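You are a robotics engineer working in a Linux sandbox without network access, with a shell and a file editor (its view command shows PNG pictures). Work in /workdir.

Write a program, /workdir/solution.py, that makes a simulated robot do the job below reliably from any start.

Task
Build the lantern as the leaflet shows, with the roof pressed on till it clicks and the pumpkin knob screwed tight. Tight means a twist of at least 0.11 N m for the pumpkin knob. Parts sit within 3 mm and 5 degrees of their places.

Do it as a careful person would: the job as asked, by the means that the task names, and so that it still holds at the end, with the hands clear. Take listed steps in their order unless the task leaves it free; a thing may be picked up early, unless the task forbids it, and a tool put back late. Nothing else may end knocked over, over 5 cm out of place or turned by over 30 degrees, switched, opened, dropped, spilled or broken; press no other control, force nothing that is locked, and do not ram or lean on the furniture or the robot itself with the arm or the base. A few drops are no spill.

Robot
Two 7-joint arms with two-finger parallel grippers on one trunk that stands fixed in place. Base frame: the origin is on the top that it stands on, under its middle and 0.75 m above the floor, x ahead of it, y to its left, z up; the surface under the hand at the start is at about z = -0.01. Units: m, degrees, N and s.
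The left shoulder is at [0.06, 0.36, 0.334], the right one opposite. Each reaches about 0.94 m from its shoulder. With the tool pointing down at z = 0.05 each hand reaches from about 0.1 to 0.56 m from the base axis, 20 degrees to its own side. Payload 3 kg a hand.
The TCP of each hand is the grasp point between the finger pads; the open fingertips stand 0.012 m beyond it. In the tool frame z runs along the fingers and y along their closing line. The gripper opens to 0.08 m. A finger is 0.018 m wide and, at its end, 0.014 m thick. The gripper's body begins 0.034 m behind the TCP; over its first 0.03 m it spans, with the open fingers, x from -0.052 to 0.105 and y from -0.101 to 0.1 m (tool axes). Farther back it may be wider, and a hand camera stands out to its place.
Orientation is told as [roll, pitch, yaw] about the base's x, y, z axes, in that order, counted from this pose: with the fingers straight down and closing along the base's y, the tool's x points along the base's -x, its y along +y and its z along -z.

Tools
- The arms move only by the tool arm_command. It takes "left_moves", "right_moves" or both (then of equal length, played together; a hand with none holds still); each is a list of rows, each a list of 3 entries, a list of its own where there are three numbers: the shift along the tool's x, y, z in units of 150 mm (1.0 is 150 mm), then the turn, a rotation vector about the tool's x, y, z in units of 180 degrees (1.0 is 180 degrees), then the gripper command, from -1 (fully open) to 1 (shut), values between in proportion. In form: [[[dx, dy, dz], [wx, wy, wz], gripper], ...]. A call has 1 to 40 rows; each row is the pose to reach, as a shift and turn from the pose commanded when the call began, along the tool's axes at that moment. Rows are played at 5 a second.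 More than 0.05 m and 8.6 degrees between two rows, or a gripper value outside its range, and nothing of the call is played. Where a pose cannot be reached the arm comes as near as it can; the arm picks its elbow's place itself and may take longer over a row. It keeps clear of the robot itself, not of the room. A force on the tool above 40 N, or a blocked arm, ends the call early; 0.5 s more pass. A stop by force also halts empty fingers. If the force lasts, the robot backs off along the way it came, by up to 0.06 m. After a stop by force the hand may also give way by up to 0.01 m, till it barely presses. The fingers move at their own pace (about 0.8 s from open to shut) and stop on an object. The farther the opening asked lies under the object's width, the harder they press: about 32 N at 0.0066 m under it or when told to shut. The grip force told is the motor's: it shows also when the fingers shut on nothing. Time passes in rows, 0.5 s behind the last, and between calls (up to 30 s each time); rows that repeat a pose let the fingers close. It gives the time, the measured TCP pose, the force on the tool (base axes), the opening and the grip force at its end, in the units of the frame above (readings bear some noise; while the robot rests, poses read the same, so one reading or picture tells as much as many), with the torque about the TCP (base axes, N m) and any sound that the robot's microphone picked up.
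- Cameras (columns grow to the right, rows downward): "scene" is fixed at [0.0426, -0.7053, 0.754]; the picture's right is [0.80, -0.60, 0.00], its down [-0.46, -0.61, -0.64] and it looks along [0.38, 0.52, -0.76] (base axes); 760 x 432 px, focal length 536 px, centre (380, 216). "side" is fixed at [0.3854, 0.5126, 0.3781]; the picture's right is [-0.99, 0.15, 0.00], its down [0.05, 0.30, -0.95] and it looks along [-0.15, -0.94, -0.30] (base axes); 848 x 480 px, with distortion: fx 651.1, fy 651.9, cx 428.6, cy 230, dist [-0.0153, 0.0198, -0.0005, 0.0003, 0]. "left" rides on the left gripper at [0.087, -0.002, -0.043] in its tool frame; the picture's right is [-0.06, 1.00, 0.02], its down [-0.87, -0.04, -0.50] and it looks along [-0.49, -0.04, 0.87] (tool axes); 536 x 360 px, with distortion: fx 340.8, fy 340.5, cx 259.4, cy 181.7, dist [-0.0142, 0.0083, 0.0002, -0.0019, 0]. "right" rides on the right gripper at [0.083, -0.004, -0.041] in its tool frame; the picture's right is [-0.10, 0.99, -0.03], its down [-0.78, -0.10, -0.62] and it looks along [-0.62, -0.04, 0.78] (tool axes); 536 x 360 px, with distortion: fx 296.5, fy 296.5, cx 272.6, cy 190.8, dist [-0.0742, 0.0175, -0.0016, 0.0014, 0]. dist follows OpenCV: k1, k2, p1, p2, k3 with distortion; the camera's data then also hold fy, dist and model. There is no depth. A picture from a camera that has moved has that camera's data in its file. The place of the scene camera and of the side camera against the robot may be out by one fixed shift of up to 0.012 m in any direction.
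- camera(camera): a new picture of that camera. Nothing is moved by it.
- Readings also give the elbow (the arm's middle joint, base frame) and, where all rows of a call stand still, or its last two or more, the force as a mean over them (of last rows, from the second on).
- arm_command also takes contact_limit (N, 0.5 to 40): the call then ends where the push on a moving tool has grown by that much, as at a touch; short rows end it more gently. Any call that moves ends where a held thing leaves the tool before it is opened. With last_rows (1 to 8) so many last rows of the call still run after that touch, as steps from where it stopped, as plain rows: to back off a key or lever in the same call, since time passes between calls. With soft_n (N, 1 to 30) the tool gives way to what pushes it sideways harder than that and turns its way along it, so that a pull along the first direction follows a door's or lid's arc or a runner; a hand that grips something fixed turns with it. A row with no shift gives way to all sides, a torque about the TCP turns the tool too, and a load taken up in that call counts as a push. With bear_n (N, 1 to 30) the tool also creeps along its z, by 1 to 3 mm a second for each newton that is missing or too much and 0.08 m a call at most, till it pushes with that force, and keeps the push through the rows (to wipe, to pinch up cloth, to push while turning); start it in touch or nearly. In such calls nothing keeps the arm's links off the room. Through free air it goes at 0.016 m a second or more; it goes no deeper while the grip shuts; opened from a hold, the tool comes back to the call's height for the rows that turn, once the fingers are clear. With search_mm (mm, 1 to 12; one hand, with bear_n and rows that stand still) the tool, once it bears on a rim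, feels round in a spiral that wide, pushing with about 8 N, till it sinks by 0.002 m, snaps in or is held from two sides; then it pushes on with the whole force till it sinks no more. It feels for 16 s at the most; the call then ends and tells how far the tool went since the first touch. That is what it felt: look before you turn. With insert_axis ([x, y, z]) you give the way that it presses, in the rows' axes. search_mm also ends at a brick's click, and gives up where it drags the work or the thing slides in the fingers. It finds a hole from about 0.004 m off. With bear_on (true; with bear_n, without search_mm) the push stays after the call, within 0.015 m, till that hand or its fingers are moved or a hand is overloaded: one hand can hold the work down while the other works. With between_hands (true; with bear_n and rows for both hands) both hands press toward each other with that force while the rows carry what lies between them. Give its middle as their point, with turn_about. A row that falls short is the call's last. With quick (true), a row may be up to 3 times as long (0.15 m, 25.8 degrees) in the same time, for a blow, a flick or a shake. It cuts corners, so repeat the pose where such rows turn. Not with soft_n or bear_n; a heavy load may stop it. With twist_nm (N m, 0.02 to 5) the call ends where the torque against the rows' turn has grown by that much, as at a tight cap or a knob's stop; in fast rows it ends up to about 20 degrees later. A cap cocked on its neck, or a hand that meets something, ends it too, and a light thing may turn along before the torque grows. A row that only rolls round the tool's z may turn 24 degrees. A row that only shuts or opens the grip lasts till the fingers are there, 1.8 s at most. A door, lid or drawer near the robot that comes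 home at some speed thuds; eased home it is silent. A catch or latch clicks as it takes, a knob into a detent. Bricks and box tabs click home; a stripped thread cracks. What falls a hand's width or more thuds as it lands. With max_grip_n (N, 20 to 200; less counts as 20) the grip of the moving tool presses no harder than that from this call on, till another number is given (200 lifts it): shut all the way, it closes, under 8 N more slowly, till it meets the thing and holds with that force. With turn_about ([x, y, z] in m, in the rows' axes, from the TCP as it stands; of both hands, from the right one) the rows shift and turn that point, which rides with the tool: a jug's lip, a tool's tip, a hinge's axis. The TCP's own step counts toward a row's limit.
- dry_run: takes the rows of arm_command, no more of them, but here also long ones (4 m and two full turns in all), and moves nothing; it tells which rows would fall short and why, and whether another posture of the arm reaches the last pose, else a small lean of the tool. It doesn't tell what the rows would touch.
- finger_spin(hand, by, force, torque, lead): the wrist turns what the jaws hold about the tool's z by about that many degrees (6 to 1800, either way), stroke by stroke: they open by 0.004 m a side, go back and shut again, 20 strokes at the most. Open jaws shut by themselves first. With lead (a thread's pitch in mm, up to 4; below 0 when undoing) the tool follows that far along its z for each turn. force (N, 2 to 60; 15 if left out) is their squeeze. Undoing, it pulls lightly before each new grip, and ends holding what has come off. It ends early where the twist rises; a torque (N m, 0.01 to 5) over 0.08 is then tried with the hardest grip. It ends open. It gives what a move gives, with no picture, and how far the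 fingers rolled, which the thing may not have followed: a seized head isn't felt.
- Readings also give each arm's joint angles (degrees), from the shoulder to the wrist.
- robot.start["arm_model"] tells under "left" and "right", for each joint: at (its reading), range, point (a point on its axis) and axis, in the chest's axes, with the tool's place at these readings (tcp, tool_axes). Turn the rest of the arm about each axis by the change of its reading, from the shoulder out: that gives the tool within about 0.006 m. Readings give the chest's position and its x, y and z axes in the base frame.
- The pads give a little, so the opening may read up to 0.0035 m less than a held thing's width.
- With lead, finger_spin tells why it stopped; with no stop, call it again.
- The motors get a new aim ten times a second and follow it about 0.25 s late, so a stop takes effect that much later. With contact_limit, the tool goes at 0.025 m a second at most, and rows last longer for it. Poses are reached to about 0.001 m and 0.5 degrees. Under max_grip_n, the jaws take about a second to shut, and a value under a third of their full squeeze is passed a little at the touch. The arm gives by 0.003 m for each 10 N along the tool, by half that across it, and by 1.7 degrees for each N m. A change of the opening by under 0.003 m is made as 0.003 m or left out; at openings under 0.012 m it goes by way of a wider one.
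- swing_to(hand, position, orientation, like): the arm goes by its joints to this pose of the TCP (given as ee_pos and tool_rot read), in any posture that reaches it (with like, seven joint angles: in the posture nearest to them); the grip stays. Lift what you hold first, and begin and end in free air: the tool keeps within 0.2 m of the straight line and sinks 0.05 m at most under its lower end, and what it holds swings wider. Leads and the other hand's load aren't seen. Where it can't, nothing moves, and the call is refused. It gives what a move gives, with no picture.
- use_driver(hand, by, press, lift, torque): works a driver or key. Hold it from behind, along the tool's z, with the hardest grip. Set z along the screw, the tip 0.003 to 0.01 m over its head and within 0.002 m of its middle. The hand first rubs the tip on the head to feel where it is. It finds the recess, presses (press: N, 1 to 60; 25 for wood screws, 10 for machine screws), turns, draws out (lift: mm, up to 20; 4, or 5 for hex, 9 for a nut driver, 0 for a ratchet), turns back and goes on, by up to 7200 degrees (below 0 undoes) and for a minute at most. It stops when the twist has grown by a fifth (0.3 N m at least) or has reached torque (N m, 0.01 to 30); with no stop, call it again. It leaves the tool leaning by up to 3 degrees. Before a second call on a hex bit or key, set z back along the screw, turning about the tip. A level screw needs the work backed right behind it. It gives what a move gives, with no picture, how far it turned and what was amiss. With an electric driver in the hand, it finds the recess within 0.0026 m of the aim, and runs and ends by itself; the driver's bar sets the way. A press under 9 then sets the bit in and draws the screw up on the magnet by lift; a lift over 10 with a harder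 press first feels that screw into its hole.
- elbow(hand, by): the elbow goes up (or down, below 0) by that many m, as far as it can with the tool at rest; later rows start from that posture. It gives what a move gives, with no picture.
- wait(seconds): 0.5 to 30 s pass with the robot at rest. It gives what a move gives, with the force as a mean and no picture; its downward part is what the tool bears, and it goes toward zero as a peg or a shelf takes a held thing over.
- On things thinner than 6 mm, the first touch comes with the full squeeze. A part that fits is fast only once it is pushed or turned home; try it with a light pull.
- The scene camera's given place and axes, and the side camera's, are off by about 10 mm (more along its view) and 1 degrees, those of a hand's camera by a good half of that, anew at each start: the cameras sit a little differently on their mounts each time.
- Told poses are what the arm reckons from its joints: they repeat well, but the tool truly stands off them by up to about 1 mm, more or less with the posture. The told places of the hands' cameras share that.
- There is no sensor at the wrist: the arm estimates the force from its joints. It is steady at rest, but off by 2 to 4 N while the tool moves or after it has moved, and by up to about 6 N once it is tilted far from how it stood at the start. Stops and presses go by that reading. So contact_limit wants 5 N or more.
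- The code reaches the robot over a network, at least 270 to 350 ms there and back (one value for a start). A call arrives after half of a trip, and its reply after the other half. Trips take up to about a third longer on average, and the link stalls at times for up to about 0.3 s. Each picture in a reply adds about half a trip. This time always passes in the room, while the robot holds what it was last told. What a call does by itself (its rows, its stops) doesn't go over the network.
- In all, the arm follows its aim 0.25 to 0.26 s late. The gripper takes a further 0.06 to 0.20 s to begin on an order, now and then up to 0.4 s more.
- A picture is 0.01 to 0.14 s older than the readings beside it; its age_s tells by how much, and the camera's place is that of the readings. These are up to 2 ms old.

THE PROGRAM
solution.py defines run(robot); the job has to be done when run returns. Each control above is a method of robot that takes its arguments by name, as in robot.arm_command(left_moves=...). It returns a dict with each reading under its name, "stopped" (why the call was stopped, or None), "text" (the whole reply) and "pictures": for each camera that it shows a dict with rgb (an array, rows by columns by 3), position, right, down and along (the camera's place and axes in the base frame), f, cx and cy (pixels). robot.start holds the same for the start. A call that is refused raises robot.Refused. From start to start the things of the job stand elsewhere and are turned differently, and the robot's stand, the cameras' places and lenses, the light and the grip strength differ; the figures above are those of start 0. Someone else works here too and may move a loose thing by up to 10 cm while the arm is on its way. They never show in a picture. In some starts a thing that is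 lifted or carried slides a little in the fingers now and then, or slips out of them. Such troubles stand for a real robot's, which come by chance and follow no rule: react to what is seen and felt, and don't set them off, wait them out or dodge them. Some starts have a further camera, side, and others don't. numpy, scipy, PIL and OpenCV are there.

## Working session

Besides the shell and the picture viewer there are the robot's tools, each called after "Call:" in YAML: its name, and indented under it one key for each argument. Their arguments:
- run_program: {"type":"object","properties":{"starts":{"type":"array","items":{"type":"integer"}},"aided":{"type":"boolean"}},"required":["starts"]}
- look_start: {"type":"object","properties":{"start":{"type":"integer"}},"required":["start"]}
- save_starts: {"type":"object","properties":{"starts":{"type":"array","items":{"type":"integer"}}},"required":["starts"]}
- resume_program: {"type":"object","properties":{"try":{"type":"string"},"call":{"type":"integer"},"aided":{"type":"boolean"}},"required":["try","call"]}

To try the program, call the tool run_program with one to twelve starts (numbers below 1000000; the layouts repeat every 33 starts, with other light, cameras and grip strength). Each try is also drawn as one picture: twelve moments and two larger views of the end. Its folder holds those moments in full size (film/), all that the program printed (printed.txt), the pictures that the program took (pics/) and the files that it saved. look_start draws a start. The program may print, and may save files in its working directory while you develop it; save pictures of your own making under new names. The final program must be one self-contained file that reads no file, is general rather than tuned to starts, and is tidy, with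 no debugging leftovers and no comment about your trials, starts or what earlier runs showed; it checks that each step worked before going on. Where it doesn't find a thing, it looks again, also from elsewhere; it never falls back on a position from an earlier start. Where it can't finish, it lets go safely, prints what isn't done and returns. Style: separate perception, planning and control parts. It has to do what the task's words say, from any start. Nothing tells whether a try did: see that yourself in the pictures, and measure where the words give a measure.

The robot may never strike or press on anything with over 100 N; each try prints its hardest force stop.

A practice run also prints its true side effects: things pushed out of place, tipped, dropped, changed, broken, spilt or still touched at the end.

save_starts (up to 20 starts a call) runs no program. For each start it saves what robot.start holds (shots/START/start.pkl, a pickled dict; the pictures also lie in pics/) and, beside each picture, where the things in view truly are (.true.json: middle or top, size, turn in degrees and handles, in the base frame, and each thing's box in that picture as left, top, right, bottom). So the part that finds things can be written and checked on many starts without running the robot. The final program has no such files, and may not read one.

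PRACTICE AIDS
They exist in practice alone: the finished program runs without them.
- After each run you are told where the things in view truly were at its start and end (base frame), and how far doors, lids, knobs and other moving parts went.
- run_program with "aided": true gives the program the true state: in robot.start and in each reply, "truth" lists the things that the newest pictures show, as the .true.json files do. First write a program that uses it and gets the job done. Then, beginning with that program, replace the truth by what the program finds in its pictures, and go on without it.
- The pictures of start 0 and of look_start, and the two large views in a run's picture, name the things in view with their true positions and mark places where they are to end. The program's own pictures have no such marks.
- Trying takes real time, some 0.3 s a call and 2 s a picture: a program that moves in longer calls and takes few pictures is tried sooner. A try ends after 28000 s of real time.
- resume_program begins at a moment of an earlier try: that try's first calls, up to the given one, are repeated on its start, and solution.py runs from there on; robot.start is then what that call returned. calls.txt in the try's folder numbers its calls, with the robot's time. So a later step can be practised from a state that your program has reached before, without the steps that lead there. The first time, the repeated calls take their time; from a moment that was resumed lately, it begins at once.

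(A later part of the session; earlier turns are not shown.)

Call:
run_program:
  starts: [231,232,233,234,235,236,237,238,239,240,241,242]

```text
start 231: the program ran to its end; ended at 1397 s after 840 calls; force stops 0; side effects: none; picture: runs/044_start231/film.png
truly, at the start (base frame, m): lantern frame middle [0.293, -0.24, 0.037], turned -95.0 degrees; battery candle middle [0.054, -0.24, 0.026], turned -136.0 degrees; orange pane middle [0.349, 0.002, 0.035], turned 125.0 degrees; green pane middle [0.273, -0.05, 0.035], turned -55.0 degrees; purple pane middle [0.236, -0.076, 0.035], turned -55.0 degrees; yellow pane middle [0.315, -0.021, 0.035], turned 125.0 degrees; lantern roof middle [0.233, -0.436, 0.022], turned -85.0 degrees; pumpkin knob middle [0.328, -0.361, 0.005], turned -142.0 degrees; lantern leaflet middle [0.586, -0.286, 0.123], turned -97.0 degrees; thumb knob middle [0.406, 0.062, 0.01], turned 81.0 degrees; sweet dish middle [0.481, 0.188, 0.005], turned 85.0 degrees; green spider leg middle [0.375, 0.139, 0.023], turned -95.0 degrees; spider leaflet middle [0.64, 0.339, 0.123], turned -90.0 degrees; green spider leg middle [0.333, 0.142, 0.023], turned -95.0 degrees; pane holder middle [0.294, -0.036, 0.0], turned -55.0 degrees; green spider leg middle [0.291, 0.146, 0.023], turned -95.0 degrees
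truly, at the end (base frame, m): lantern frame middle [0.293, -0.24, 0.037], turned -107.0 degrees; battery candle middle [0.292, -0.241, 0.04], turned 163.0 degrees; orange pane middle [0.246, -0.227, 0.043], turned -107.0 degrees; green pane middle [0.279, -0.286, 0.043], turned 164.0 degrees; purple pane middle [0.339, -0.253, 0.043], turned -106.0 degrees; yellow pane middle [0.306, -0.194, 0.043], turned -17.0 degrees; lantern roof middle [0.293, -0.24, 0.107], turned -17.0 degrees; pumpkin knob middle [0.293, -0.24, 0.144], turned -5.0 degrees; skeleton arm middle [0.217, -0.584, 0.086], turned -95.0 degrees; skeleton arm middle [0.173, -0.581, 0.086], turned -95.0 degrees; limb holder middle [0.172, -0.585, 0.026], turned -95.0 degrees; lantern leaflet middle [0.586, -0.286, 0.123], turned -97.0 degrees; pane holder middle [0.294, -0.036, 0.0], turned -55.0 degrees; skeleton leg middle [0.098, -0.554, 0.035], turned -95.0 degrees; skeleton leg middle [0.094, -0.602, 0.035], turned -95.0 degrees; skeleton leaflet middle [0.422, -0.754, 0.123], turned -127.0 degrees
Setback: the knob was not where it had been
The lantern is built.

start 232: the program ran to its end; ended at 1717 s after 955 calls; force stops 0; side effects: none; picture: runs/044_start232/film.png
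truly, at the start (base frame, m): lantern frame middle [0.362, -0.481, 0.036], turned -85.0 degrees; battery candle middle [0.449, -0.59, 0.026], turned -3.0 degrees; orange pane middle [0.308, -0.336, 0.035], turned 81.0 degrees; green pane middle [0.403, -0.351, 0.035], turned 81.0 degrees; purple pane middle [0.444, -0.357, 0.035], turned -99.0 degrees; yellow pane middle [0.353, -0.343, 0.035], turned -99.0 degrees; lantern roof middle [0.182, -0.625, 0.021], turned -23.0 degrees; pumpkin knob middle [0.45, -0.464, 0.005], turned 179.0 degrees; spider leaflet middle [0.618, 0.122, 0.123], turned -86.0 degrees; sweet dish middle [0.472, -0.059, 0.005], turned 94.0 degrees; thumb knob middle [0.43, -0.143, 0.01], turned 96.0 degrees; green spider leg middle [0.373, -0.109, 0.023], turned -86.0 degrees; green spider leg middle [0.331, -0.111, 0.023], turned -86.0 degrees; pane holder middle [0.378, -0.347, -0.001], turned -99.0 degrees; green leg holder middle [0.308, -0.085, 0.003], turned -86.0 degrees; green spider leg middle [0.289, -0.114, 0.023], turned -86.0 degrees
truly, at the end (base frame, m): lantern frame middle [0.362, -0.479, 0.036], turned -88.0 degrees; battery candle middle [0.362, -0.478, 0.04], turned 103.0 degrees; orange pane middle [0.314, -0.481, 0.043], turned -88.0 degrees; green pane middle [0.364, -0.527, 0.043], turned 2.0 degrees; purple pane middle [0.41, -0.477, 0.043], turned -88.0 degrees; yellow pane middle [0.36, -0.43, 0.043], turned -178.0 degrees; lantern roof middle [0.362, -0.479, 0.107], turned -178.0 degrees; pumpkin knob middle [0.362, -0.479, 0.143], turned -86.0 degrees; pane holder middle [0.377, -0.346, -0.001], turned -99.0 degrees; green spider leg middle [0.289, -0.115, 0.023], turned -86.0 degrees; green spider leg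 middle [0.331, -0.112, 0.023], turned -86.0 degrees; green spider leg middle [0.373, -0.109, 0.023], turned -86.0 degrees; green spider leg middle [0.248, -0.118, 0.023], turned -86.0 degrees; thumb knob middle [0.43, -0.143, 0.01], turned 96.0 degrees; green leg holder middle [0.308, -0.085, 0.003], turned -86.0 degrees; lantern leaflet middle [0.632, -0.407, 0.123], turned -92.0 degrees
Setback: the orange pane slipped out of the fingers
Setback: a swing fell short: stopped (right hand): the held thing left the tool; the commanded pose is now the measured one
Setback: the knob slipped out of the fingers
Setback: a swing fell short: stopped (right hand): the held thing left the tool; the commanded pose is now the measured one
Setback: the knob slipped out of the fingers
Setback: neither hand has room to get the knob to its seat
Setback: neither hand has room to get the knob to its seat
Setback: neither hand has room to get the knob to its seat
The lantern is built.

start 233: the program ran to its end; ended at 1063 s after 676 calls; force stops 0; side effects: none; picture: runs/044_start233/film.png
truly, at the start (base frame, m): lantern frame middle [0.328, -0.143, 0.041], turned -30.0 degrees; battery candle middle [0.143, -0.075, 0.031], turned 46.0 degrees; orange pane middle [0.27, 0.025, 0.04], turned 84.0 degrees; green pane middle [0.366, 0.015, 0.04], turned 84.0 degrees; purple pane middle [0.407, 0.01, 0.04], turned -96.0 degrees; yellow pane middle [0.316, 0.02, 0.04], turned -96.0 degrees; lantern roof middle [0.332, -0.311, 0.026], turned -100.0 degrees; pumpkin knob middle [0.176, -0.197, 0.01], turned 163.0 degrees; skeleton arm middle [0.316, -0.529, 0.091], turned -84.0 degrees; lantern leaflet middle [0.593, -0.085, 0.128], turned -77.0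 degrees; skeleton arm middle [0.272, -0.533, 0.091], turned -84.0 degrees; skeleton leaflet middle [0.527, -0.667, 0.128], turned -79.0 degrees; thumb knob middle [0.417, 0.125, 0.015], turned 98.0 degrees; limb holder middle [0.272, -0.537, 0.03], turned -84.0 degrees; skeleton leg middle [0.194, -0.521, 0.04], turned -84.0 degrees; pane holder middle [0.341, 0.018, 0.004], turned -96.0 degrees
truly, at the end (base frame, m): lantern frame middle [0.327, -0.143, 0.041], turned -33.0 degrees; battery candle middle [0.327, -0.143, 0.045], turned 102.0 degrees; orange pane middle [0.301, -0.184, 0.048], turned 147.0 degrees; green pane middle [0.368, -0.169, 0.048], turned 57.0 degrees; purple pane middle [0.353, -0.103, 0.048], turned -33.0 degrees; yellow pane middle [0.287, -0.117, 0.048], turned -123.0 degrees; lantern roof middle [0.327, -0.143, 0.112], turned 147.0 degrees; pumpkin knob middle [0.327, -0.143, 0.148], turned 174.0 degrees; pane holder middle [0.341, 0.018, 0.004], turned -96.0 degrees; lantern leaflet middle [0.593, -0.085, 0.128], turned -77.0 degrees; thumb knob middle [0.417, 0.125, 0.015], turned 98.0 degrees; green spider leg middle [0.211, 0.198, 0.028], turned -84.0 degrees; green spider leg middle [0.253, 0.203, 0.028], turned -84.0 degrees; green spider leg middle [0.295, 0.207, 0.028], turned -84.0 degrees; green spider leg middle [0.337, 0.211, 0.028], turned -84.0 degrees; skull middle [0.108, -0.506, 0.018], turned -113.0 degrees
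The lantern is built.

start 234: the program ran to its end; ended at 1157 s after 741 calls; force stops 0; side effects: none; picture: runs/044_start234/film.png
truly, at the start (base frame, m): lantern frame middle [0.296, -0.17, 0.043], turned 77.0 degrees; battery candle middle [0.126, -0.217, 0.032], turned 129.0 degrees; orange pane middle [0.374, -0.391, 0.041], turned 94.0 degrees; green pane middle [0.237, -0.401, 0.041], turned -86.0 degrees; purple pane middle [0.333, -0.394, 0.041], turned 94.0 degrees; yellow pane middle [0.283, -0.398, 0.041], turned -86.0 degrees; lantern roof middle [0.244, -0.01, 0.028], turned 94.0 degrees; pumpkin knob middle [0.156, -0.127, 0.011], turned 156.0 degrees; skeleton arm middle [0.191, -0.557, 0.092], turned -96.0 degrees; lantern leaflet middle [0.541, -0.267, 0.129], turned -91.0 degrees; pane holder middle [0.308, -0.396, 0.006], turned -86.0 degrees; skeleton arm middle [0.147, -0.553, 0.092], turned -96.0 degrees; thumb knob middle [0.421, 0.07, 0.016], turned 35.0 degrees; limb holder middle [0.146, -0.556, 0.032], turned -96.0 degrees; sweet dish middle [0.472, 0.219, 0.011], turned 101.0 degrees; skeleton leaflet middle [0.397, -0.75, 0.129], turned -46.0 degrees
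truly, at the end (base frame, m): lantern frame middle [0.296, -0.169, 0.043], turned 68.0 degrees; battery candle middle [0.296, -0.169, 0.046], turned 152.0 degrees; orange pane middle [0.278, -0.214, 0.049], turned -22.0 degrees; green pane middle [0.341, -0.186, 0.049], turned 68.0 degrees; purple pane middle [0.314, -0.124, 0.049], turned 158.0 degrees; yellow pane middle [0.251, -0.151, 0.049], turned -112.0 degrees; lantern roof middle [0.296, -0.169, 0.113], turned 158.0 degrees; pumpkin knob middle [0.296, -0.169, 0.15], turned 59.0 degrees; lantern leaflet middle [0.541, -0.267, 0.129], turned -91.0 degrees; pane holder middle [0.331, -0.394, 0.006], turned -86.0 degrees; skeleton arm middle [0.191, -0.557, 0.092], turned -96.0 degrees; thumb knob middle [0.421, 0.07, 0.016], turned 35.0 degrees; skeleton arm middle [0.147, -0.553, 0.092], turned -96.0 degrees; green spider leg middle [0.322, 0.167, 0.029], turned -96.0 degrees; green spider leg middle [0.364, 0.162, 0.029], turned -96.0 degrees; green spider leg middle [0.281, 0.171, 0.029], turned -96.0 degrees
Setback: the roof was not where it had been
The lantern is built.

start 235: the program ran to its end; ended at 1352 s after 819 calls; force stops 0; side effects: none; picture: runs/044_start235/film.png
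truly, at the start (base frame, m): lantern frame middle [0.303, -0.341, 0.041], turned 154.0 degrees; battery candle middle [0.123, -0.211, 0.03], turned -148.0 degrees; orange pane middle [0.38, -0.154, 0.04], turned 64.0 degrees; green pane middle [0.297, -0.114, 0.04], turned -116.0 degrees; purple pane middle [0.255, -0.094, 0.04], turned -116.0 degrees; yellow pane middle [0.342, -0.136, 0.04], turned 64.0 degrees; lantern roof middle [0.319, -0.567, 0.026], turned -111.0 degrees; pumpkin knob middle [0.117, -0.459, 0.009], turned 154.0 degrees; lantern leaflet middle [0.537, -0.37, 0.128], turned -90.0 degrees; thumb knob middle [0.463, -0.077, 0.014], turned 128.0 degrees; green spider leg middle [0.355, 0.027, 0.027], turned -96.0 degrees; sweet dish middle [0.456, 0.093, 0.009], turned 94.0 degrees; spider leaflet middle [0.62, 0.223, 0.128], turned -89.0 degrees; green spider leg middle [0.313, 0.031, 0.027], turned -96.0 degrees; pane holder middle [0.32, -0.125, 0.004], turned -116.0 degrees; skeleton arm middle [0.179, -0.692, 0.091], turned -96.0 degrees
truly, at the end (base frame, m): lantern frame middle [0.304, -0.339, 0.041], turned 145.0 degrees; battery candle middle [0.304, -0.339, 0.044], turned 108.0 degrees; orange pane middle [0.277, -0.379, 0.048], turned -35.0 degrees; green pane middle [0.344, -0.366, 0.048], turned 55.0 degrees; purple pane middle [0.331, -0.3, 0.048], turned -35.0 degrees; yellow pane middle [0.264, -0.312, 0.048], turned 55.0 degrees; lantern roof middle [0.304, -0.339, 0.111], turned -35.0 degrees; pumpkin knob middle [0.304, -0.339, 0.148], turned -152.0 degrees; skeleton arm middle [0.179, -0.692, 0.091], turned -96.0 degrees; lantern leaflet middle [0.537, -0.37, 0.128], turned -90.0 degrees; limb holder middle [0.135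, -0.691, 0.03], turned -96.0 degrees; pane holder middle [0.319, -0.125, 0.004], turned -116.0 degrees; skeleton leg middle [0.061, -0.659, 0.04], turned -96.0 degrees; skeleton leg middle [0.056, -0.707, 0.04], turned -96.0 degrees; thumb knob middle [0.463, -0.077, 0.014], turned 128.0 degrees; skeleton leaflet middle [0.361, -0.863, 0.128], turned -121.0 degrees
Setback: the candle slipped out of the fingers
Setback: the orange pane slipped out of the fingers
Setback: the frame was not where it had been
The lantern is built.

start 236: the program ran to its end; ended at 6408 s after 3732 calls; force stops 0; side effects: none; picture: runs/044_start236/film.png
truly, at the start (base frame, m): lantern frame middle [0.258, -0.186, 0.036], turned -121.0 degrees; battery candle middle [0.11, -0.17, 0.026], turned -59.0 degrees; orange pane middle [0.304, -0.359, 0.035], turned -98.0 degrees; green pane middle [0.213, -0.346, 0.035], turned 82.0 degrees; purple pane middle [0.254, -0.352, 0.035], turned -98.0 degrees; yellow pane middle [0.349, -0.366, 0.035], turned 82.0 degrees; lantern roof middle [0.172, 0.011, 0.021], turned -7.0 degrees; pumpkin knob middle [0.067, -0.241, 0.005], turned 132.0 degrees; skeleton arm middle [0.216, -0.521, 0.086], turned -90.0 degrees; lantern leaflet middle [0.521, -0.176, 0.123], turned -97.0 degrees; skeleton arm middle [0.172, -0.521, 0.086], turned -90.0 degrees; limb holder middle [0.172, -0.525, 0.025], turned -90.0 degrees; skeleton leaflet middle [0.373, -0.714, 0.123], turned -94.0 degrees; pane holder middle [0.279, -0.356, -0.001], turned 82.0 degrees; skeleton leg middle [0.095, -0.502, 0.035], turned -90.0 degrees; skeleton leg middle [0.095, -0.55, 0.035], turned -90.0 degrees
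truly, at the end (base frame, m): lantern frame middle [0.258, -0.186, 0.036], turned -121.0 degrees; battery candle middle [0.259, -0.186, 0.04], turned 60.0 degrees; orange pane middle [0.304, -0.359, 0.035], turned -98.0 degrees; green pane middle [0.213, -0.346, 0.035], turned 82.0 degrees; purple pane middle [0.254, -0.352, 0.035], turned -98.0 degrees; yellow pane middle [0.342, -0.365, 0.035], turned 82.0 degrees; lantern roof middle [0.172, 0.011, 0.021], turned -7.0 degrees; pumpkin knob middle [0.067, -0.241, 0.005], turned 132.0 degrees; skeleton leg middle [0.095, -0.55, 0.035], turned -90.0 degrees; skeleton arm middle [0.172, -0.521, 0.086], turned -90.0 degrees; stone tomb middle [0.092, -0.736, 0.079], turned -59.0 degrees; skeleton leg middle [0.095, -0.502, 0.035], turned -90.0 degrees; skeleton arm middle [0.216, -0.521, 0.086], turned -90.0 degrees; green spider leg middle [0.18, 0.213, 0.023], turned -90.0 degrees; vertebra middle [0.013, -0.648, -0.004], turned -83.0 degrees; green spider leg middle [0.222, 0.213, 0.023], turned -90.0 degrees
 hand has room to get the yellow pane to its seat
Setback: neither hand has room to get the yellow pane to its seat
Setback: neither hand has room to get the yellow pane to its seat
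Setback: neither hand has room to get the yellow pane to its seat
Setback: neither hand has room to get the yellow pane to its seat
Setback: neither hand has room to get the yellow pane to its seat
Setback: neither hand has room to get the yellow pane to its seat
Setback: neither hand has room to get the yellow pane to its seat
Setback: neither hand has room to get the yellow pane to its seat
Setback: neither hand has room to get the yellow pane to its seat
Setback: neither hand has room to get the yellow pane to its seat
Setback: neither hand has room to get the yellow pane to its seat
Setback: neither hand has room to get the yellow pane to its seat
Setback: neither hand has room to get the yellow pane to its seat
Setback: neither hand has room to get the yellow pane to its seat
Setback: neither hand has room to get the yellow pane to its seat
Setback: neither hand has room to get the yellow pane to its seat
Setback: neither hand has room to get the yellow pane to its seat
Setback: neither hand has room to get the yellow pane to its seat
Setback: neither hand has room to get the yellow pane to its seat
Setback: neither hand has room to get the yellow pane to its seat
Setback: neither hand has room to get the yellow pane to its seat
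Setback: neither hand has room to get the yellow pane to its seat
Setback: neither hand has room to get the yellow pane to its seat
Setback: neither hand has room to get the yellow pane to its seat
Setback: neither hand has room to get the yellow pane to its seat
Setback: neither hand has room to get the yellow pane to its seat
Setback: neither hand has room to get the yellow pane to its seat
Setback: neither hand has room to get the yellow pane to its seat
Setback: neither hand has room to get the yellow pane to its seat
Setback: neither hand has room to get the yellow pane to its seat
Setback: neither hand has room to get the yellow pane to its seat
Setback: neither hand has room to get the yellow pane to its seat
Setback: neither hand has room to get the yellow pane to its seat
Setback: neither hand has room to get the yellow pane to its seat
Setback: neither hand has room to get the yellow pane to its seat
Setback: neither hand has room to get the yellow pane to its seat
Not fitted: yellow pane, purple pane, green pane, orange pane, roof, knob

start 237: the program ran to its end; ended at 1529 s after 903 calls; force stops 0; side effects: none; picture: runs/044_start237/film.png
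truly, at the start (base frame, m): lantern frame middle [0.357, -0.325, 0.036], turned -130.0 degrees; battery candle middle [0.176, -0.439, 0.026], turned -105.0 degrees; orange pane middle [0.243, -0.536, 0.035], turned 87.0 degrees; green pane middle [0.339, -0.541, 0.035], turned 87.0 degrees; purple pane middle [0.289, -0.539, 0.035], turned -93.0 degrees; yellow pane middle [0.381, -0.544, 0.035], turned -93.0 degrees; lantern roof middle [0.297, -0.146, 0.021], turned -92.0 degrees; pumpkin knob middle [0.065, -0.478, 0.005], turned 48.0 degrees; thumb knob middle [0.424, -0.017, 0.01], turned 82.0 degrees; lantern leaflet middle [0.579, -0.281, 0.123], turned -94.0 degrees; pane holder middle [0.314, -0.54, -0.001], turned -93.0 degrees; sweet dish middle [0.424, 0.098, 0.005], turned 94.0 degrees; skeleton arm middle [0.279, -0.69, 0.086], turned -86.0 degrees; spider leaflet middle [0.559, 0.256, 0.123], turned -81.0 degrees; green spider leg middle [0.325, 0.048, 0.023], turned -86.0 degrees; skeleton arm middle [0.235, -0.693, 0.086], turned -86.0 degrees
truly, at the end (base frame, m): lantern frame middle [0.358, -0.327, 0.036], turned -140.0 degrees; battery candle middle [0.358, -0.327, 0.04], turned 103.0 degrees; orange pane middle [0.322, -0.358, 0.043], turned 131.0 degrees; green pane middle [0.39, -0.363, 0.043], turned -139.0 degrees; purple pane middle [0.394, -0.295, 0.043], turned -49.0 degrees; yellow pane middle [0.326, -0.29, 0.043], turned 41.0 degrees; lantern roof middle [0.358, -0.327, 0.107], turned -50.0 degrees; pumpkin knob middle [0.358, -0.327, 0.143], turned 104.0 degrees; skeleton arm middle [0.279, -0.69, 0.086], turned -86.0 degrees; lantern leaflet middle [0.579, -0.281, 0.123], turned -94.0 degrees; pane holder middle [0.315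, -0.54, -0.001], turned -93.0 degrees; skeleton arm middle [0.235, -0.693, 0.086], turned -86.0 degrees; limb holder middle [0.235, -0.697, 0.025], turned -86.0 degrees; skeleton leg middle [0.157, -0.678, 0.035], turned -86.0 degrees; skeleton leaflet middle [0.471, -0.861, 0.123], turned -101.0 degrees; skeleton leg middle [0.16, -0.726, 0.035], turned -86.0 degrees
Setback: the roof was not where it had been
Setback: the knob does not go into its seat
The lantern is built.

start 238: the program ran to its end; ended at 1245 s after 743 calls; force stops 0; side effects: none; picture: runs/044_start238/film.png
truly, at the start (base frame, m): lantern frame middle [0.314, -0.271, 0.039], turned -94.0 degrees; battery candle middle [0.175, -0.244, 0.028], turned -42.0 degrees; orange pane middle [0.328, -0.017, 0.037], turned 120.0 degrees; green pane middle [0.248, -0.063, 0.037], turned -60.0 degrees; purple pane middle [0.292, -0.038, 0.037], turned 120.0 degrees; yellow pane middle [0.208, -0.086, 0.037], turned -60.0 degrees; lantern roof middle [0.298, -0.439, 0.024], turned -88.0 degrees; pumpkin knob middle [0.162, -0.45, 0.007], turned -123.0 degrees; thumb knob middle [0.454, 0.043, 0.012], turned 99.0 degrees; lantern leaflet middle [0.569, -0.221, 0.125], turned -88.0 degrees; green spider leg middle [0.331, 0.101, 0.025], turned -90.0 degrees; sweet dish middle [0.427, 0.134, 0.007], turned 88.0 degrees; skeleton arm middle [0.23, -0.632, 0.088], turned -90.0 degrees; green spider leg middle [0.289, 0.102, 0.025], turned -90.0 degrees; pane holder middle [0.27, -0.05, 0.002], turned -60.0 degrees; skeleton arm middle [0.186, -0.632, 0.088], turned -90.0 degrees
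truly, at the end (base frame, m): lantern frame middle [0.314, -0.27, 0.039], turned -99.0 degrees; battery candle middle [0.314, -0.271, 0.042], turned -20.0 degrees; orange pane middle [0.266, -0.263, 0.045], turned -99.0 degrees; green pane middle [0.307, -0.318, 0.045], turned 171.0 degrees; purple pane middle [0.361, -0.277, 0.045], turned 81.0 degrees; yellow pane middle [0.321, -0.223, 0.045], turned 171.0 degrees; lantern roof middle [0.314, -0.27, 0.109], turned -99.0 degrees; pumpkin knob middle [0.314, -0.27, 0.145], turned -42.0 degrees; pane holder middle [0.27, -0.05, 0.002], turned -60.0 degrees; lantern leaflet middle [0.569, -0.221, 0.125], turned -88.0 degrees; green spider leg middle [0.205, 0.102, 0.025], turned -90.0 degrees; green spider leg middle [0.247, 0.102, 0.025], turned -90.0 degrees; green spider leg middle [0.289, 0.102, 0.025], turned -90.0 degrees; green spider leg middle [0.331, 0.101, 0.025], turned -90.0 degrees; green leg holder middle [0.268, 0.13, 0.005], turned -90.0 degrees; thumb knob middle [0.454, 0.043, 0.012], turned 99.0 degrees
The lantern is built.

start 239: the program ran to its end; ended at 1112 s after 723 calls; force stops 0; side effects: none; picture: runs/044_start239/film.png
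truly, at the start (base frame, m): lantern frame middle [0.303, -0.141, 0.042], turned 98.0 degrees; battery candle middle [0.078, -0.141, 0.032], turned -23.0 degrees; orange pane middle [0.237, -0.009, 0.041], turned 97.0 degrees; green pane middle [0.374, 0.007, 0.041], turned -83.0 degrees; purple pane middle [0.333, 0.002, 0.041], turned 97.0 degrees; yellow pane middle [0.28, -0.004, 0.041], turned -83.0 degrees; lantern roof middle [0.338, -0.4, 0.027], turned 178.0 degrees; pumpkin knob middle [0.169, -0.209, 0.011], turned -137.0 degrees; lantern leaflet middle [0.57, -0.097, 0.129], turned -80.0 degrees; thumb knob middle [0.366, 0.096, 0.016], turned 110.0 degrees; skeleton arm middle [0.303, -0.553, 0.092], turned -85.0 degrees; pane holder middle [0.308, -0.001, 0.005], turned -83.0 degrees; skeleton arm middle [0.259, -0.557, 0.092], turned -85.0 degrees; skeleton leaflet middle [0.506, -0.683, 0.129], turned -78.0 degrees; green spider leg middle [0.328, 0.186, 0.029], turned -85.0 degrees; green spider leg middle [0.286, 0.182, 0.029], turned -85.0 degrees
truly, at the end (base frame, m): lantern frame middle [0.302, -0.141, 0.042], turned 90.0 degrees; battery candle middle [0.302, -0.141, 0.046], turned -171.0 degrees; orange pane middle [0.254, -0.142, 0.049], turned 90.0 degrees; green pane middle [0.303, -0.19, 0.049], turned -180.0 degrees; purple pane middle [0.35, -0.141, 0.049], turned 91.0 degrees; yellow pane middle [0.301, -0.093, 0.049], turned -180.0 degrees; lantern roof middle [0.302, -0.141, 0.113], turned -90.0 degrees; pumpkin knob middle [0.302, -0.141, 0.149], turned 88.0 degrees; pane holder middle [0.308, -0.001, 0.005], turned -83.0 degrees; lantern leaflet middle [0.57, -0.097, 0.129], turned -80.0 degrees; thumb knob middle [0.366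, 0.096, 0.016], turned 110.0 degrees; green spider leg middle [0.203, 0.174, 0.029], turned -85.0 degrees; green spider leg middle [0.286, 0.182, 0.029], turned -85.0 degrees; green spider leg middle [0.245, 0.178, 0.029], turned -85.0 degrees; green spider leg middle [0.328, 0.186, 0.029], turned -85.0 degrees; green leg holder middle [0.263, 0.209, 0.009], turned -85.0 degrees
The lantern is built.

start 240: the program ran to its end; ended at 1124 s after 673 calls; force stops 0; side effects: none; picture: runs/044_start240/film.png
truly, at the start (base frame, m): lantern frame middle [0.409, -0.189, 0.041], turned 75.0 degrees; battery candle middle [0.335, -0.371, 0.031], turned 93.0 degrees; orange pane middle [0.324, 0.011, 0.04], turned 123.0 degrees; green pane middle [0.366, 0.038, 0.04], turned 123.0 degrees; purple pane middle [0.285, -0.014, 0.04], turned -57.0 degrees; yellow pane middle [0.401, 0.061, 0.04], turned -57.0 degrees; lantern roof middle [0.175, -0.213, 0.026], turned 173.0 degrees; pumpkin knob middle [0.386, -0.412, 0.01], turned 55.0 degrees; lantern leaflet middle [0.592, -0.126, 0.128], turned -84.0 degrees; thumb knob middle [0.415, 0.145, 0.015], turned 134.0 degrees; skeleton leaflet middle [0.503, -0.665, 0.128], turned -84.0 degrees; skeleton arm middle [0.285, -0.547, 0.091], turned -88.0 degrees; green spider leg middle [0.35, 0.19, 0.028], turned -88.0 degrees; pane holder middle [0.345, 0.025, 0.004], turned -57.0 degrees; sweet dish middle [0.446, 0.268, 0.01], turned 66.0 degrees; skeleton arm middle [0.241, -0.549, 0.091], turned -88.0 degrees
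truly, at the end (base frame, m): lantern frame middle [0.408, -0.19, 0.041], turned 69.0 degrees; battery candle middle [0.408, -0.19, 0.045], turned 132.0 degrees; orange pane middle [0.392, -0.235, 0.048], turned -20.0 degrees; green pane middle [0.453, -0.206, 0.048], turned 70.0 degrees; purple pane middle [0.425, -0.145, 0.048], turned -20.0 degrees; yellow pane middle [0.363, -0.173, 0.048], turned -111.0 degrees; lantern roof middle [0.408, -0.19, 0.112], turned 160.0 degrees; pumpkin knob middle [0.408, -0.19, 0.148], turned 35.0 degrees; lantern leaflet middle [0.592, -0.126, 0.128], turned -84.0 degrees; pane holder middle [0.345, 0.025, 0.004], turned -57.0 degrees; green spider leg middle [0.224, 0.185, 0.028], turned -88.0 degrees; green spider leg middle [0.266, 0.187, 0.028], turned -88.0 degrees; green spider leg middle [0.308, 0.188, 0.028], turned -88.0 degrees; thumb knob middle [0.415, 0.145, 0.015], turned 134.0 degrees; green spider leg middle [0.35, 0.19, 0.028], turned -88.0 degrees; skeleton arm middle [0.285, -0.547, 0.091], turned -88.0 degrees
The lantern is built.

start 241: the program ran to its end; ended at 1406 s after 805 calls; force stops 0; side effects: none; picture: runs/044_start241/film.png
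truly, at the start (base frame, m): lantern frame middle [0.357, -0.206, 0.046], turned -120.0 degrees; battery candle middle [0.125, -0.452, 0.035], turned -62.0 degrees; orange pane middle [0.341, -0.033, 0.044], turned 87.0 degrees; green pane middle [0.433, -0.038, 0.044], turned -93.0 degrees; purple pane middle [0.392, -0.036, 0.044], turned 87.0 degrees; yellow pane middle [0.295, -0.031, 0.044], turned -93.0 degrees; lantern roof middle [0.347, -0.378, 0.031], turned 101.0 degrees; pumpkin knob middle [0.184, -0.254, 0.014], turned -102.0 degrees; lantern leaflet middle [0.584, -0.275, 0.132], turned -88.0 degrees; pane holder middle [0.366, -0.034, 0.009], turned -93.0 degrees; thumb knob middle [0.377, 0.14, 0.019], turned 112.0 degrees; skeleton arm middle [0.268, -0.571, 0.095], turned -87.0 degrees; sweet dish middle [0.429, 0.213, 0.014], turned 93.0 degrees; green spider leg middle [0.329, 0.166, 0.032], turned -87.0 degrees; skeleton arm middle [0.224, -0.573, 0.095], turned -87.0 degrees; skeleton leaflet middle [0.413, -0.747, 0.132], turned -104.0 degrees
truly, at the end (base frame, m): lantern frame middle [0.358, -0.205, 0.046], turned -133.0 degrees; battery candle middle [0.357, -0.205, 0.049], turned 148.0 degrees; orange pane middle [0.325, -0.241, 0.052], turned 137.0 degrees; green pane middle [0.394, -0.238, 0.052], turned -133.0 degrees; purple pane middle [0.39, -0.169, 0.052], turned 137.0 degrees; yellow pane middle [0.322, -0.173, 0.052], turned -133.0 degrees; lantern roof middle [0.358, -0.205, 0.116], turned 47.0 degrees; pumpkin knob middle [0.358, -0.205, 0.153], turned -134.0 degrees; lantern leaflet middle [0.584, -0.275, 0.132], turned -88.0 degrees; pane holder middle [0.366, -0.034, 0.009], turned -93.0 degrees; green spider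 leg middle [0.204, 0.16, 0.032], turned -87.0 degrees; green spider leg middle [0.246, 0.162, 0.032], turned -87.0 degrees; green spider leg middle [0.287, 0.164, 0.032], turned -87.0 degrees; thumb knob middle [0.377, 0.14, 0.019], turned 112.0 degrees; skeleton arm middle [0.268, -0.571, 0.095], turned -87.0 degrees; green spider leg middle [0.329, 0.166, 0.032], turned -87.0 degrees
Setback: neither hand has room to get the candle to its seat
Setback: neither hand has room to get the candle to its seat
Setback: the knob slipped out of the fingers
The lantern is built.

start 242: the program ran to its end; ended at 1194 s after 724 calls; force stops 0; side effects: none; picture: runs/044_start242/film.png
truly, at the start (base frame, m): lantern frame middle [0.321, -0.126, 0.036], turned 6.0 degrees; battery candle middle [0.209, -0.137, 0.026], turned -135.0 degrees; orange pane middle [0.368, 0.053, 0.035], turned -79.0 degrees; green pane middle [0.409, 0.061, 0.035], turned -79.0 degrees; purple pane middle [0.273, 0.035, 0.035], turned -79.0 degrees; yellow pane middle [0.319, 0.043, 0.035], turned -79.0 degrees; lantern roof middle [0.356, -0.291, 0.021], turned 18.0 degrees; pumpkin knob middle [0.204, -0.346, 0.005], turned 164.0 degrees; lantern leaflet middle [0.569, -0.094, 0.123], turned -89.0 degrees; thumb knob middle [0.389, 0.167, 0.01], turned 116.0 degrees; sweet dish middle [0.431, 0.259, 0.005], turned 93.0 degrees; green spider leg middle [0.331, 0.211, 0.023], turned -87.0 degrees; pane holder middle [0.343, 0.048, -0.001], turned -79.0 degrees; green spider leg middle [0.289, 0.208, 0.023], turned -87.0 degrees; spider leaflet middle [0.579, 0.438, 0.123], turned -87.0 degrees; skeleton arm middle [0.28, -0.527, 0.086], turned -87.0 degrees
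truly, at the end (base frame, m): lantern frame middle [0.32, -0.126, 0.036], turned 0.0 degrees; battery candle middle [0.319, -0.126, 0.04], turned 76.0 degrees; orange pane middle [0.271, -0.126, 0.043], turned -90.0 degrees; green pane middle [0.32, -0.173, 0.043], turned -180.0 degrees; purple pane middle [0.367, -0.125, 0.043], turned -90.0 degrees; yellow pane middle [0.319, -0.078, 0.043], turned -180.0 degrees; lantern roof middle [0.32, -0.126, 0.107], turned 90.0 degrees; pumpkin knob middle [0.32, -0.126, 0.143], turned 149.0 degrees; pane holder middle [0.343, 0.048, -0.001], turned -79.0 degrees; lantern leaflet middle [0.569, -0.094, 0.123], turned -89.0 degrees; thumb knob middle [0.389, 0.167, 0.01], turned 116.0 degrees; green spider leg middle [0.289, 0.208, 0.023], turned -87.0 degrees; green spider leg middle [0.331, 0.211, 0.023], turned -87.0 degrees; green spider leg middle [0.247, 0.206, 0.023], turned -87.0 degrees; green spider leg middle [0.206, 0.203, 0.023], turned -87.0 degrees; skeleton leg middle [0.158, -0.515, 0.035], turned -87.0 degrees
Setback: the candle was not where it had been
The lantern is built.
```

```bash
cd /workdir; uniq -c runs/044_start236/printed.txt | cut -c1-200; ls runs/044_start236; ls runs/044_start236/pics | wc -l; sed -n 95,175p runs/044_start236/calls.txt | cut -c1-150
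```

```text
      1 Setback: the yellow pane slipped out of the fingers
     58 Setback: neither hand has room to get the yellow pane to its seat
      1 Not fitted: yellow pane, purple pane, green pane, orange pane, roof, knob
calls.txt
film
film.png
pics
printed.txt
solution.py
2344
95 158.9 s camera
96 165.1 s arm_command
97 166.4 s wait
98 166.8 s camera
99 167.3 s camera
100 170.6 s arm_command
101 172.0 s wait
102 172.3 s camera
103 172.8 s camera
104 175.4 s arm_command
105 176.7 s wait
106 177.1 s camera
107 177.6 s camera
108 179.3 s arm_command
109 180.8 s arm_command
110 183.0 s arm_command
111 184.4 s wait
112 184.7 s camera
113 185.3 s camera
114 191.2 s arm_command
115 192.6 s arm_command
116 195.5 s swing_to
117 197.5 s swing_to
118 200.4 s swing_to
119 202.6 s swing_to
120 205.7 s swing_to
121 208.6 s swing_to
122 211.6 s swing_to
123 212.9 s wait
124 213.4 s camera
125 214.0 s dry_run
126 217.5 s arm_command
127 218.8 s wait
128 219.2 s camera
129 221.7 s arm_command
130 223.4 s arm_command
131 225.0 s arm_command
132 226.7 s arm_command
133 228.9 s swing_to
134 230.5 s swing_to
135 231.8 s wait
136 232.1 s camera
137 235.1 s swing_to
138 236.4 s wait
139 236.8 s camera
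140 241.5 s swing_to
141 242.8 s wait
142 243.3 s camera
143 247.9 s swing_to
144 249.2 s wait
145 249.6 s camera
146 282.6 s swing_to
147 284.2 s swing_to
148 286.5 s swing_to
149 288.8 s swing_to
150 290.1 s wait
151 290.5 s camera
152 292.2 s swing_to
153 293.6 s wait
154 293.9 s camera
155 295.6 s swing_to
156 297.0 s wait
157 297.4 s camera
158 299.2 s swing_to
159 300.5 s wait
160 300.8 s camera
161 302.5 s swing_to
162 303.9 s wait
163 304.2 s camera
164 305.9 s swing_to
165 307.3 s wait
166 307.6 s camera
167 309.3 s swing_to
168 310.7 s wait
169 311.0 s camera
170 313.7 s swing_to
171 315.1 s wait
172 315.4 s camera
173 317.1 s swing_to
174 318.4 s wait
175 318.8 s camera
```

```bash
cd /workdir && ls runs/044_start236/pics | sed -n 30,75p | tr '\n' ' '; cat exp/dev.py | head -60; cat exp/res.py; cat src/24_search.py | sed -n 55,135p; sed -n 40,125p src/25_fallen.py
```

```text
048_right.png 051_right.json 051_right.png 055_right.json 055_right.png 060_left.json 060_left.png 063_left.json 063_left.png 067_left.json 067_left.png 071_left.json 071_left.png 074_left.json 074_left.png 078_left.json 078_left.png 082_left.json 082_left.png 090_left.json 090_left.png 095_left.json 095_left.png 1001_right.json 1001_right.png 1004_right.json 1004_right.png 1007_right.json 1007_right.png 1010_right.json 1010_right.png 1013_right.json 1013_right.png 1016_right.json 1016_right.png 1019_left.json 1019_left.png 1022_left.json 1022_left.png 1025_left.json 1025_left.png 1028_left.json 1028_left.png 1031_left.json 1031_left.png 1034_left.json 

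import pickle, time, traceback
np.set_printoptions(suppress=True,linewidth=220,precision=4)
class Spy:
    def __init__(s,r):
        s.r=r; s.start=r.start; s.Refused=r.Refused; s.log=[('start',{},r.start)]; s.fits=[]; s.states=[]; s.t0=time.process_time(); s.truth=r.start.get('truth')
    def __getattr__(s,n):
        def f(**k):
            try: r=getattr(s.r,n)(**k)
            except s.r.Refused as e:
                s.log.append((n,k,str(e))); print('  #',n,'REFUSED',str(e)[:300]); raise
            s.log.append((n,k,r)); h=k.get('hand') or k.get('camera') or ('left' if 'left_moves' in k else 'right' if 'right_moves' in k else None)
            if r.get('truth'): s.truth=r['truth']
            extra={a:b for a,b in r.items() if not a.startswith(('left_','right_','chest','left joints','right joints')) and a not in('text','pictures','truth','time','stops so far') and b}
            if n=='camera': print('  #%d'%(len(s.log)-1),n,h,'cpu %.0f'%(time.process_time()-s.t0))
            elif n=='dry_run': print('  #%d'%(len(s.log)-1),n,h,extra)
            elif h: print('  #%d'%(len(s.log)-1),n,h,r['time'],r[h+'_ee_pos'],r[h+'_tool_rot'],'q',np.round(r[h+'_joint angles']).astype(int),('dq %.0f'%abs(np.subtract(k['like'],r[h+'_joint angles'])).max() if 'like' in k else ''),'F',r[h+'_contact_force'],r[h+'_torque'][2],'g',r[h+'_gripper_width'],r[h+'_gripper_force'],extra or '')
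            elif extra: print('  #%d'%(len(s.log)-1),n,extra)
            return r
        return f
def DEBUG(kind,*a):
    n=len(SPY.log)-1
    if kind=='update':
        views,b,tally,names=a
        print('  update',' '.join('%s%s=%s'%('*'*(p in names),p.split()[0],'+'.join('%d/%d~%d'%tuple(c) for c in (t if len(t)<3 else [t.sum(0)]))) for p,t in tally.items() if t[:,1].sum()>10 or p in names))
        SPY.fits.append((n,dict(b.poses),dict(b.parents),[(v.hand,v.stance) for v in views]))
    elif kind=='chosen': SPY.fits.append((n,dict(a[1].poses),dict(a[1].parents),[(v.hand,v.stance) for v in a[0]]))
    elif kind=='find': print('  find',a[0],np.sort(a[1])[::-1][:4].round(2))
    elif kind=='plan': print('  PLAN',a[0],[m and (m.hand,m.name.split()[0],round(float(m.cost),1),round(m.width/MM),(m.grasp[:3,3]/MM).round().tolist(),m.grasp[:3,2].round(1).tolist(),(m.postures[-1]/DEG).round().astype(int).tolist()) for m in a[1:]])
    elif kind=='slip':
        sc=a[1].scene; SPY.wait(seconds=1.5); r=SPY.camera(camera='scene')
        T=[t for t in (r.get('truth') or []) if t['name'].endswith({'knob':'pumpkin knob'}.get(a[0],a[0]))]
        print('SLIP',a[0],(sc.belief.place(a[0])[:3,3]/MM).round()); print('  truth',T[:1])
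    elif kind=='step':
        print('STEP',a[0],'at',n,'cpu %.0f'%(time.process_time()-SPY.t0)); s=a[1].scene
        SPY.states.append((n,a[0],dict(poses=dict(s.belief.poses),parents=dict(s.belief.parents),cov=s.belief.cov.copy(),stances=dict(s.stances),clutter=s.clutter,homes=dict(s.homes),done=list(a[1].done),missing=list(s.missing),fallen=set(s.fallen),held_width=s.held_width,fast=set(a[1].fast))))
    else: print('  '+kind,*[(x/MM).round(2).tolist() if isinstance(x,np.ndarray) else x for x in a])
_run=run
def run(robot):
    global SPY
    SPY=Spy(robot)
    try: _run(SPY)
    except Exception: print('CRASH',traceback.format_exc())
    finally:
        for n,k,r in SPY.log:
            if isinstance(r,dict):
                for p in (r.get('pictures') or {}).values():
                    if p['rgb'].ndim==3: p['rgb']=cv2.imencode('.jpg',p['rgb'],[cv2.IMWRITE_JPEG_QUALITY,95,cv2.IMWRITE_JPEG_SAMPLING_FACTOR,cv2.IMWRITE_JPEG_SAMPLING_FACTOR_444])[1].ravel()
        pickle.dump(SPY.log,open('log.pkl','wb')); pickle.dump((SPY.fits,SPY.states),open('fits.pkl','wb')); print(' '*4000)

def restore(sc,st):
    sc.belief=Belief(st['poses'],st['parents'],st['cov']); sc.stances,sc.homes=dict(st['stances']),dict(st['homes']); c=st['clutter']; sc.clutter=np.pad(c,((0,0),(0,4-c.shape[1]))); sc.serial=itertools.count(10000)
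    sc.mapped=len(c)>0; sc.missing=list(st.get('missing',[])); sc.fallen=set(st.get('fallen',[])); sc.held_width=st.get('held_width',WIDTHS[(sc.belief.children('grip')+['knob'])[0]])
def resumed(robot,d,call):
    L=pickle.load(open(f'/workdir/runs/{d}/log.pkl','rb')); F,S=pickle.load(open(f'/workdir/runs/{d}/fits.pkl','rb'))
    robot.start={**L[0][2],**{k:v for k,v in robot.wait(seconds=.5).items() if k.endswith('_width')}}; SPY.log[0]=('start',{},robot.start); B=Builder(robot); B.rig.rest(); B.rig.aim={h:B.rig.tool(h) for h in HANDS}
    st=[s for s in S if s[0]<=call][-1][2]; restore(B.scene,st); B.done=st['done']; B.fast=st.get('fast',set())
    for h in filter(B.scene.held,HANDS): B.rig.opening[h]=0
    return B
def T(name):
    t=[t for t in SPY.camera(camera='scene').get('truth',[])+SPY.camera(camera='left').get('truth',[]) if t['name']==name]; print('TRUTH',t[:1]); return t[0] if t else None
    return [views[k] for k in np.argsort(-merit)[:count] if merit[k] > 0]


def best_overlay(belief, views, shape, guesses):
    """The guessed pose, and shift of it, whose outline best divides the shape's colours from others."""
    span = 0.35 * shape.radius + 0.005
    shifts = table_grid([(-span, -span), (span, span)], span / 6.5, 0.0).reshape(-1, 3)
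    scores = np.zeros((len(guesses), len(shifts)))
    for (k, guess), view in itertools.product(enumerate(guesses), views):
        camera = belief.camera(view)
        rim = span / 8
        points, outward, colours = shape.outline(apply(inverse(guess), camera[:3, 3]), shape.radius / 8, rim)
        sides = apply(guess, [points - rim * outward, points + rim * outward])
        pixels, shown = view.project(camera, np.swapaxes(sides, 0, 1)[:, :, None] + shifts)
        like = likenesses(colours, view.colours(pixels))
        scores[k] += ((like[:, 0] - like[:, 1]) * shown.all(1)).mean(0)
    k, shift = np.unravel_index(scores.argmax(), scores.shape)
    return shifted(guesses[k], shifts[shift])


def fill_holder(belief, views, panes):
    """Puts each pane into the holder's slot that shows its colour."""
    upper_half = np.array(list(itertools.product(np.linspace(-0.04, 0.04, 7), (-0.003, 0.003), (0.06, 0.072))))
    spots = np.array([apply(belief.place("holder") @ slot, upper_half) for slot in HOLDER_SLOTS])
    match = np.array([colour_at(belief, views, PANES[pane], spots).mean(1) for pane in panes])
    for pane, slot in zip(panes, linear_sum_assignment(-match)[1]):
        belief.put(pane, "holder", HOLDER_SLOTS[slot], IN_HOLDER)


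def group_of(belief, name):
    """The part with all that it carries: their names, and one shape for them."""
    if name not in belief.poses:
        return ([name, *PANES], FULL_HOLDER) if name == "holder" else ([name], SHAPES[name])
    group, back = [part for part in belief.parts() if name in belief.chain(part)], inverse(belief.place(name))
    return group, Shape(*(Solid(solid.colour, apply(back @ belief.place(part), solid.corners))
                          for part in group for solid in SHAPES[part].solids))


def standing_guesses(prior, views, name):
    """Poses in which the part, with all that it carries, may stand upright on the table."""
    group, shape = group_of(prior, name)
    spots, yaws = likely_spots(prior, views, name, 10), np.arange(0, 2 * np.pi / SYMMETRY[name], 15 * DEG)
    if name in prior.poses and len(group) > 1:
        spots = prior.place(name)[:3, 3] + table_grid([(-0.1, -0.1), (0.11, 0.11)], 0.066, 0.0).reshape(-1, 3)
        yaws = yaw_of(prior.place(name)) + np.arange(-3, 4) * 15 * DEG
    taken = [prior.place(part)[:3, 3] for part in prior.children("table") if part != name]
    for spot in spots:
        near = nearest_views(prior, views, spot, 3)
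        if near and all(np.linalg.norm(spot - place) > 0.03 for place in taken):
            yield best_overlay(prior, near, shape, pose(spot, turn(2, yaws)))


def put_to_test(prior, views, name, parent, guess):
    """Fits the part from a guessed pose. Returns the share of its outline that is confirmed, and the belief."""
    belief, local = prior.copy(), inverse(prior.place(parent)) @ guess
    near = nearest_views(prior, views, guess[:3, 3], 5)
    belief.put(name, parent, local, play(name, parent, local))
    if name == "holder" and name not in prior.poses:
        fill_holder(belief, near or views, list(PANES))
    elif name == "holder":
        for pane in belief.children(name):
            belief.loosen(pane, IN_HOLDER)
    belief, tally = fit(belief, near, group_of(prior, name)[0], (10, 7, 4, 2, 2))
    shown = any(in_view(belief, view, name) > 0.75 for view in near)
    return shown * np.mean([support(counts) for counts in tally.values() if counts.any()] or [0]), belief


def find(prior, views, name, fallen):
    """Searches the table for a part. Returns the belief with it, or None."""
    found = list(fallen_trials(prior, views, name)) if fallen else []
    if not fallen or name in ("candle", "roof"):
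        found += [put_to_test(prior, views, name, "table", guess) for guess in standing_guesses(prior, views, name)]
    share, belief = max(found, key=lambda entry: entry[0], default=(0, None))
    DEBUG("find", name, [entry[0] for entry in found])
    return belief if share > CONFIRMED else None


    """The part turned about its middle until that direction points up, and lowered to the level."""
    middle = SHAPES[name].solids[0].middle
    rot = rot_exp(unit(np.cross(top, UP)) * np.arccos(np.clip(top[2], -1, 1))) @ place[:3, :3]
    flat = pose(apply(place, middle), rot) @ pose(-middle)
    return shifted(flat, (level - apply(flat, SHAPES[name].skin)[:, 2].min()) * UP)


def at_rest(name, place, level):
    """The nearest pose in which the part lies still on the table."""
    tops = (turn(1, KNOB_LEANS) @ UP if name == "knob" else np.vstack([np.eye(3), -np.eye(3)])) @ place[:3, :3].T
    return laid_down(name, place, tops[tops[:, 2].argmax()], level)


def stem_direction(belief, views, middle):
    """Where the knob's stem points: to a spot greener than any blend of orange and grey, away from its dark bore."""
    ways = unit(np.random.default_rng(0).normal(size=(3000, 3)))
    scores = np.zeros(len(ways))
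    for view in views:
        camera = belief.camera(view)
        pixels, shown = view.project(camera, middle + np.multiply.outer((0.014, -0.013), ways))
        (stem, bore), sight = view.colours(pixels), camera[:3, 3] - middle
        orange, facing = np.median(stem, axis=0), ways @ unit(sight)
        green = ramp(unit(stem) @ unit(np.cross((1, 1, 1), orange)), 0.025, 0.12)
        dark = ramp(bore[:, 0] / orange[0], 0.8, 0.4) * ramp(unit(bore) @ unit(orange), 0.88, 0.95)
        scores += shown.all(0) * ((ramp(facing, -0.3, 0.1) + 0.1 * (1 + facing)) * (green - 0.1)
                                  + ramp(-facing, 0.2, 0.5) * (dark - 0.1)) / (sight @ sight)
    steady = ramp(abs(np.arccos(ways[:, 2:]) - KNOB_LEANS).min(1), 20 * DEG, 8 * DEG)
    return unit(ways[np.argsort(-scores * (1 + 2 * steady))[:10]].mean(0))


def sorted_out(belief, views, name, place):
    """Of the poses with this outline, the one that the part's markings speak for. A round part gets its y level."""
    if name == "knob":
        middle = SHAPES[name].solids[0].middle
        there = apply(place, middle)
        place = looking(there, there + stem_direction(belief, views, there), place[:3, 1]) @ pose(-middle)
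    if SYMMETRY[name] == 24:
        return place @ pose(rot=turn(2, np.arctan2(place[2, 1], place[2, 0])))
    if name not in PANES:
        return place
    spots = np.array([(side * MOTIFS[name][0], 0, MOTIFS[name][1]) for side in (-1, 1)])

    def brightness(guess):
        seen = [view.project(belief.camera(view), apply(guess, spots)) for view in views]
        return np.mean([view.colours(pixels).max(-1) * shown + 0.5 * ~shown
                        for view, (pixels, shown) in zip(views, seen)])

    guesses = place, turned_over(name, place, 1, np.pi)
    return min(guesses, key=lambda guess: brightness(guess) - 0.15 * guess[2, 2] ** 3)


def fallen_trials(prior, views, name):
    """Tests where a fallen part may be: in its seat, back in the holder, lying flat, or propped up anyhow."""
    rng, level = np.random.default_rng(len(views)), prior.place("table")[2, 3]
    others = [prior.poses[pane] for pane in prior.children("holder") if pane != name]
    slots = [slot for slot in HOLDER_SLOTS if name in PANES and all(gap(slot, there)[0] > 0.02 for there in others)]
    niches = [(parent, prior.place(parent) @ local) for parent, local in [SEATS[name]] + [("holder", s) for s in slots]]

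    def in_niches(guess):
        for parent, niche in niches:
            if gap(guess, niche)[0] < 0.012 and lean_of(guess) < 15 * DEG:
                share, belief = put_to_test(prior, views, name, parent, guess)
                yield 1.2 * share * (gap(belief.place(name), niche)[0] < 0.012), belief

    for _, niche in niches:
        yield from in_niches(niche)
    maps = {view: unexplained_colour(prior, view, name) for view in views}
    for spot in likely_spots(prior, views, name, 5):
        near = nearest_views(prior, views, spot, 4)
        cover = best_cover(prior, {view: maps[view] for view in near}, SHAPES[name].solids[0], spot, rng)
        for angle in (0, np.pi / 2 if name in PANES else np.pi):
            share, belief = put_to_test(prior, near, name, "table", turned_over(name, cover, 1, angle))
            foot = apply(belief.place(name), SHAPES[name].skin)[:, 2].min() - level
            if share > STILL_THERE and -0.008 < foot < (0.025 if name == "knob" else TALLEST):
                place = sorted_out(belief, near, name, belief.place(name))
                share, belief = put_to_test(prior, near, name, "table", place)
                yield 0.9 * share, belief
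                yield put_to_test(prior, near, name, "table", at_rest(name, place, level))
                yield from in_niches(place)
```

```bash
cd /workdir && python3 - <<'EOF'
import cv2,glob,numpy as np
ims=[]
for n in (124,128,136,139,142,145):
    f=glob.glob(f'runs/044_start236/pics/{n}_*.png')[0]; im=cv2.imread(f); cv2.putText(im,f.split('/')[-1],(5,15),0,.5,(0,0,255),1); ims.append(im)
cv2.imwrite('v/a.png',np.vstack([np.hstack(ims[:3]),np.hstack(ims[3:])]))
EOF
```

```text
Traceback (most recent call last):
  File "<stdin>", line 4, in <module>
IndexError: list index out of range
```

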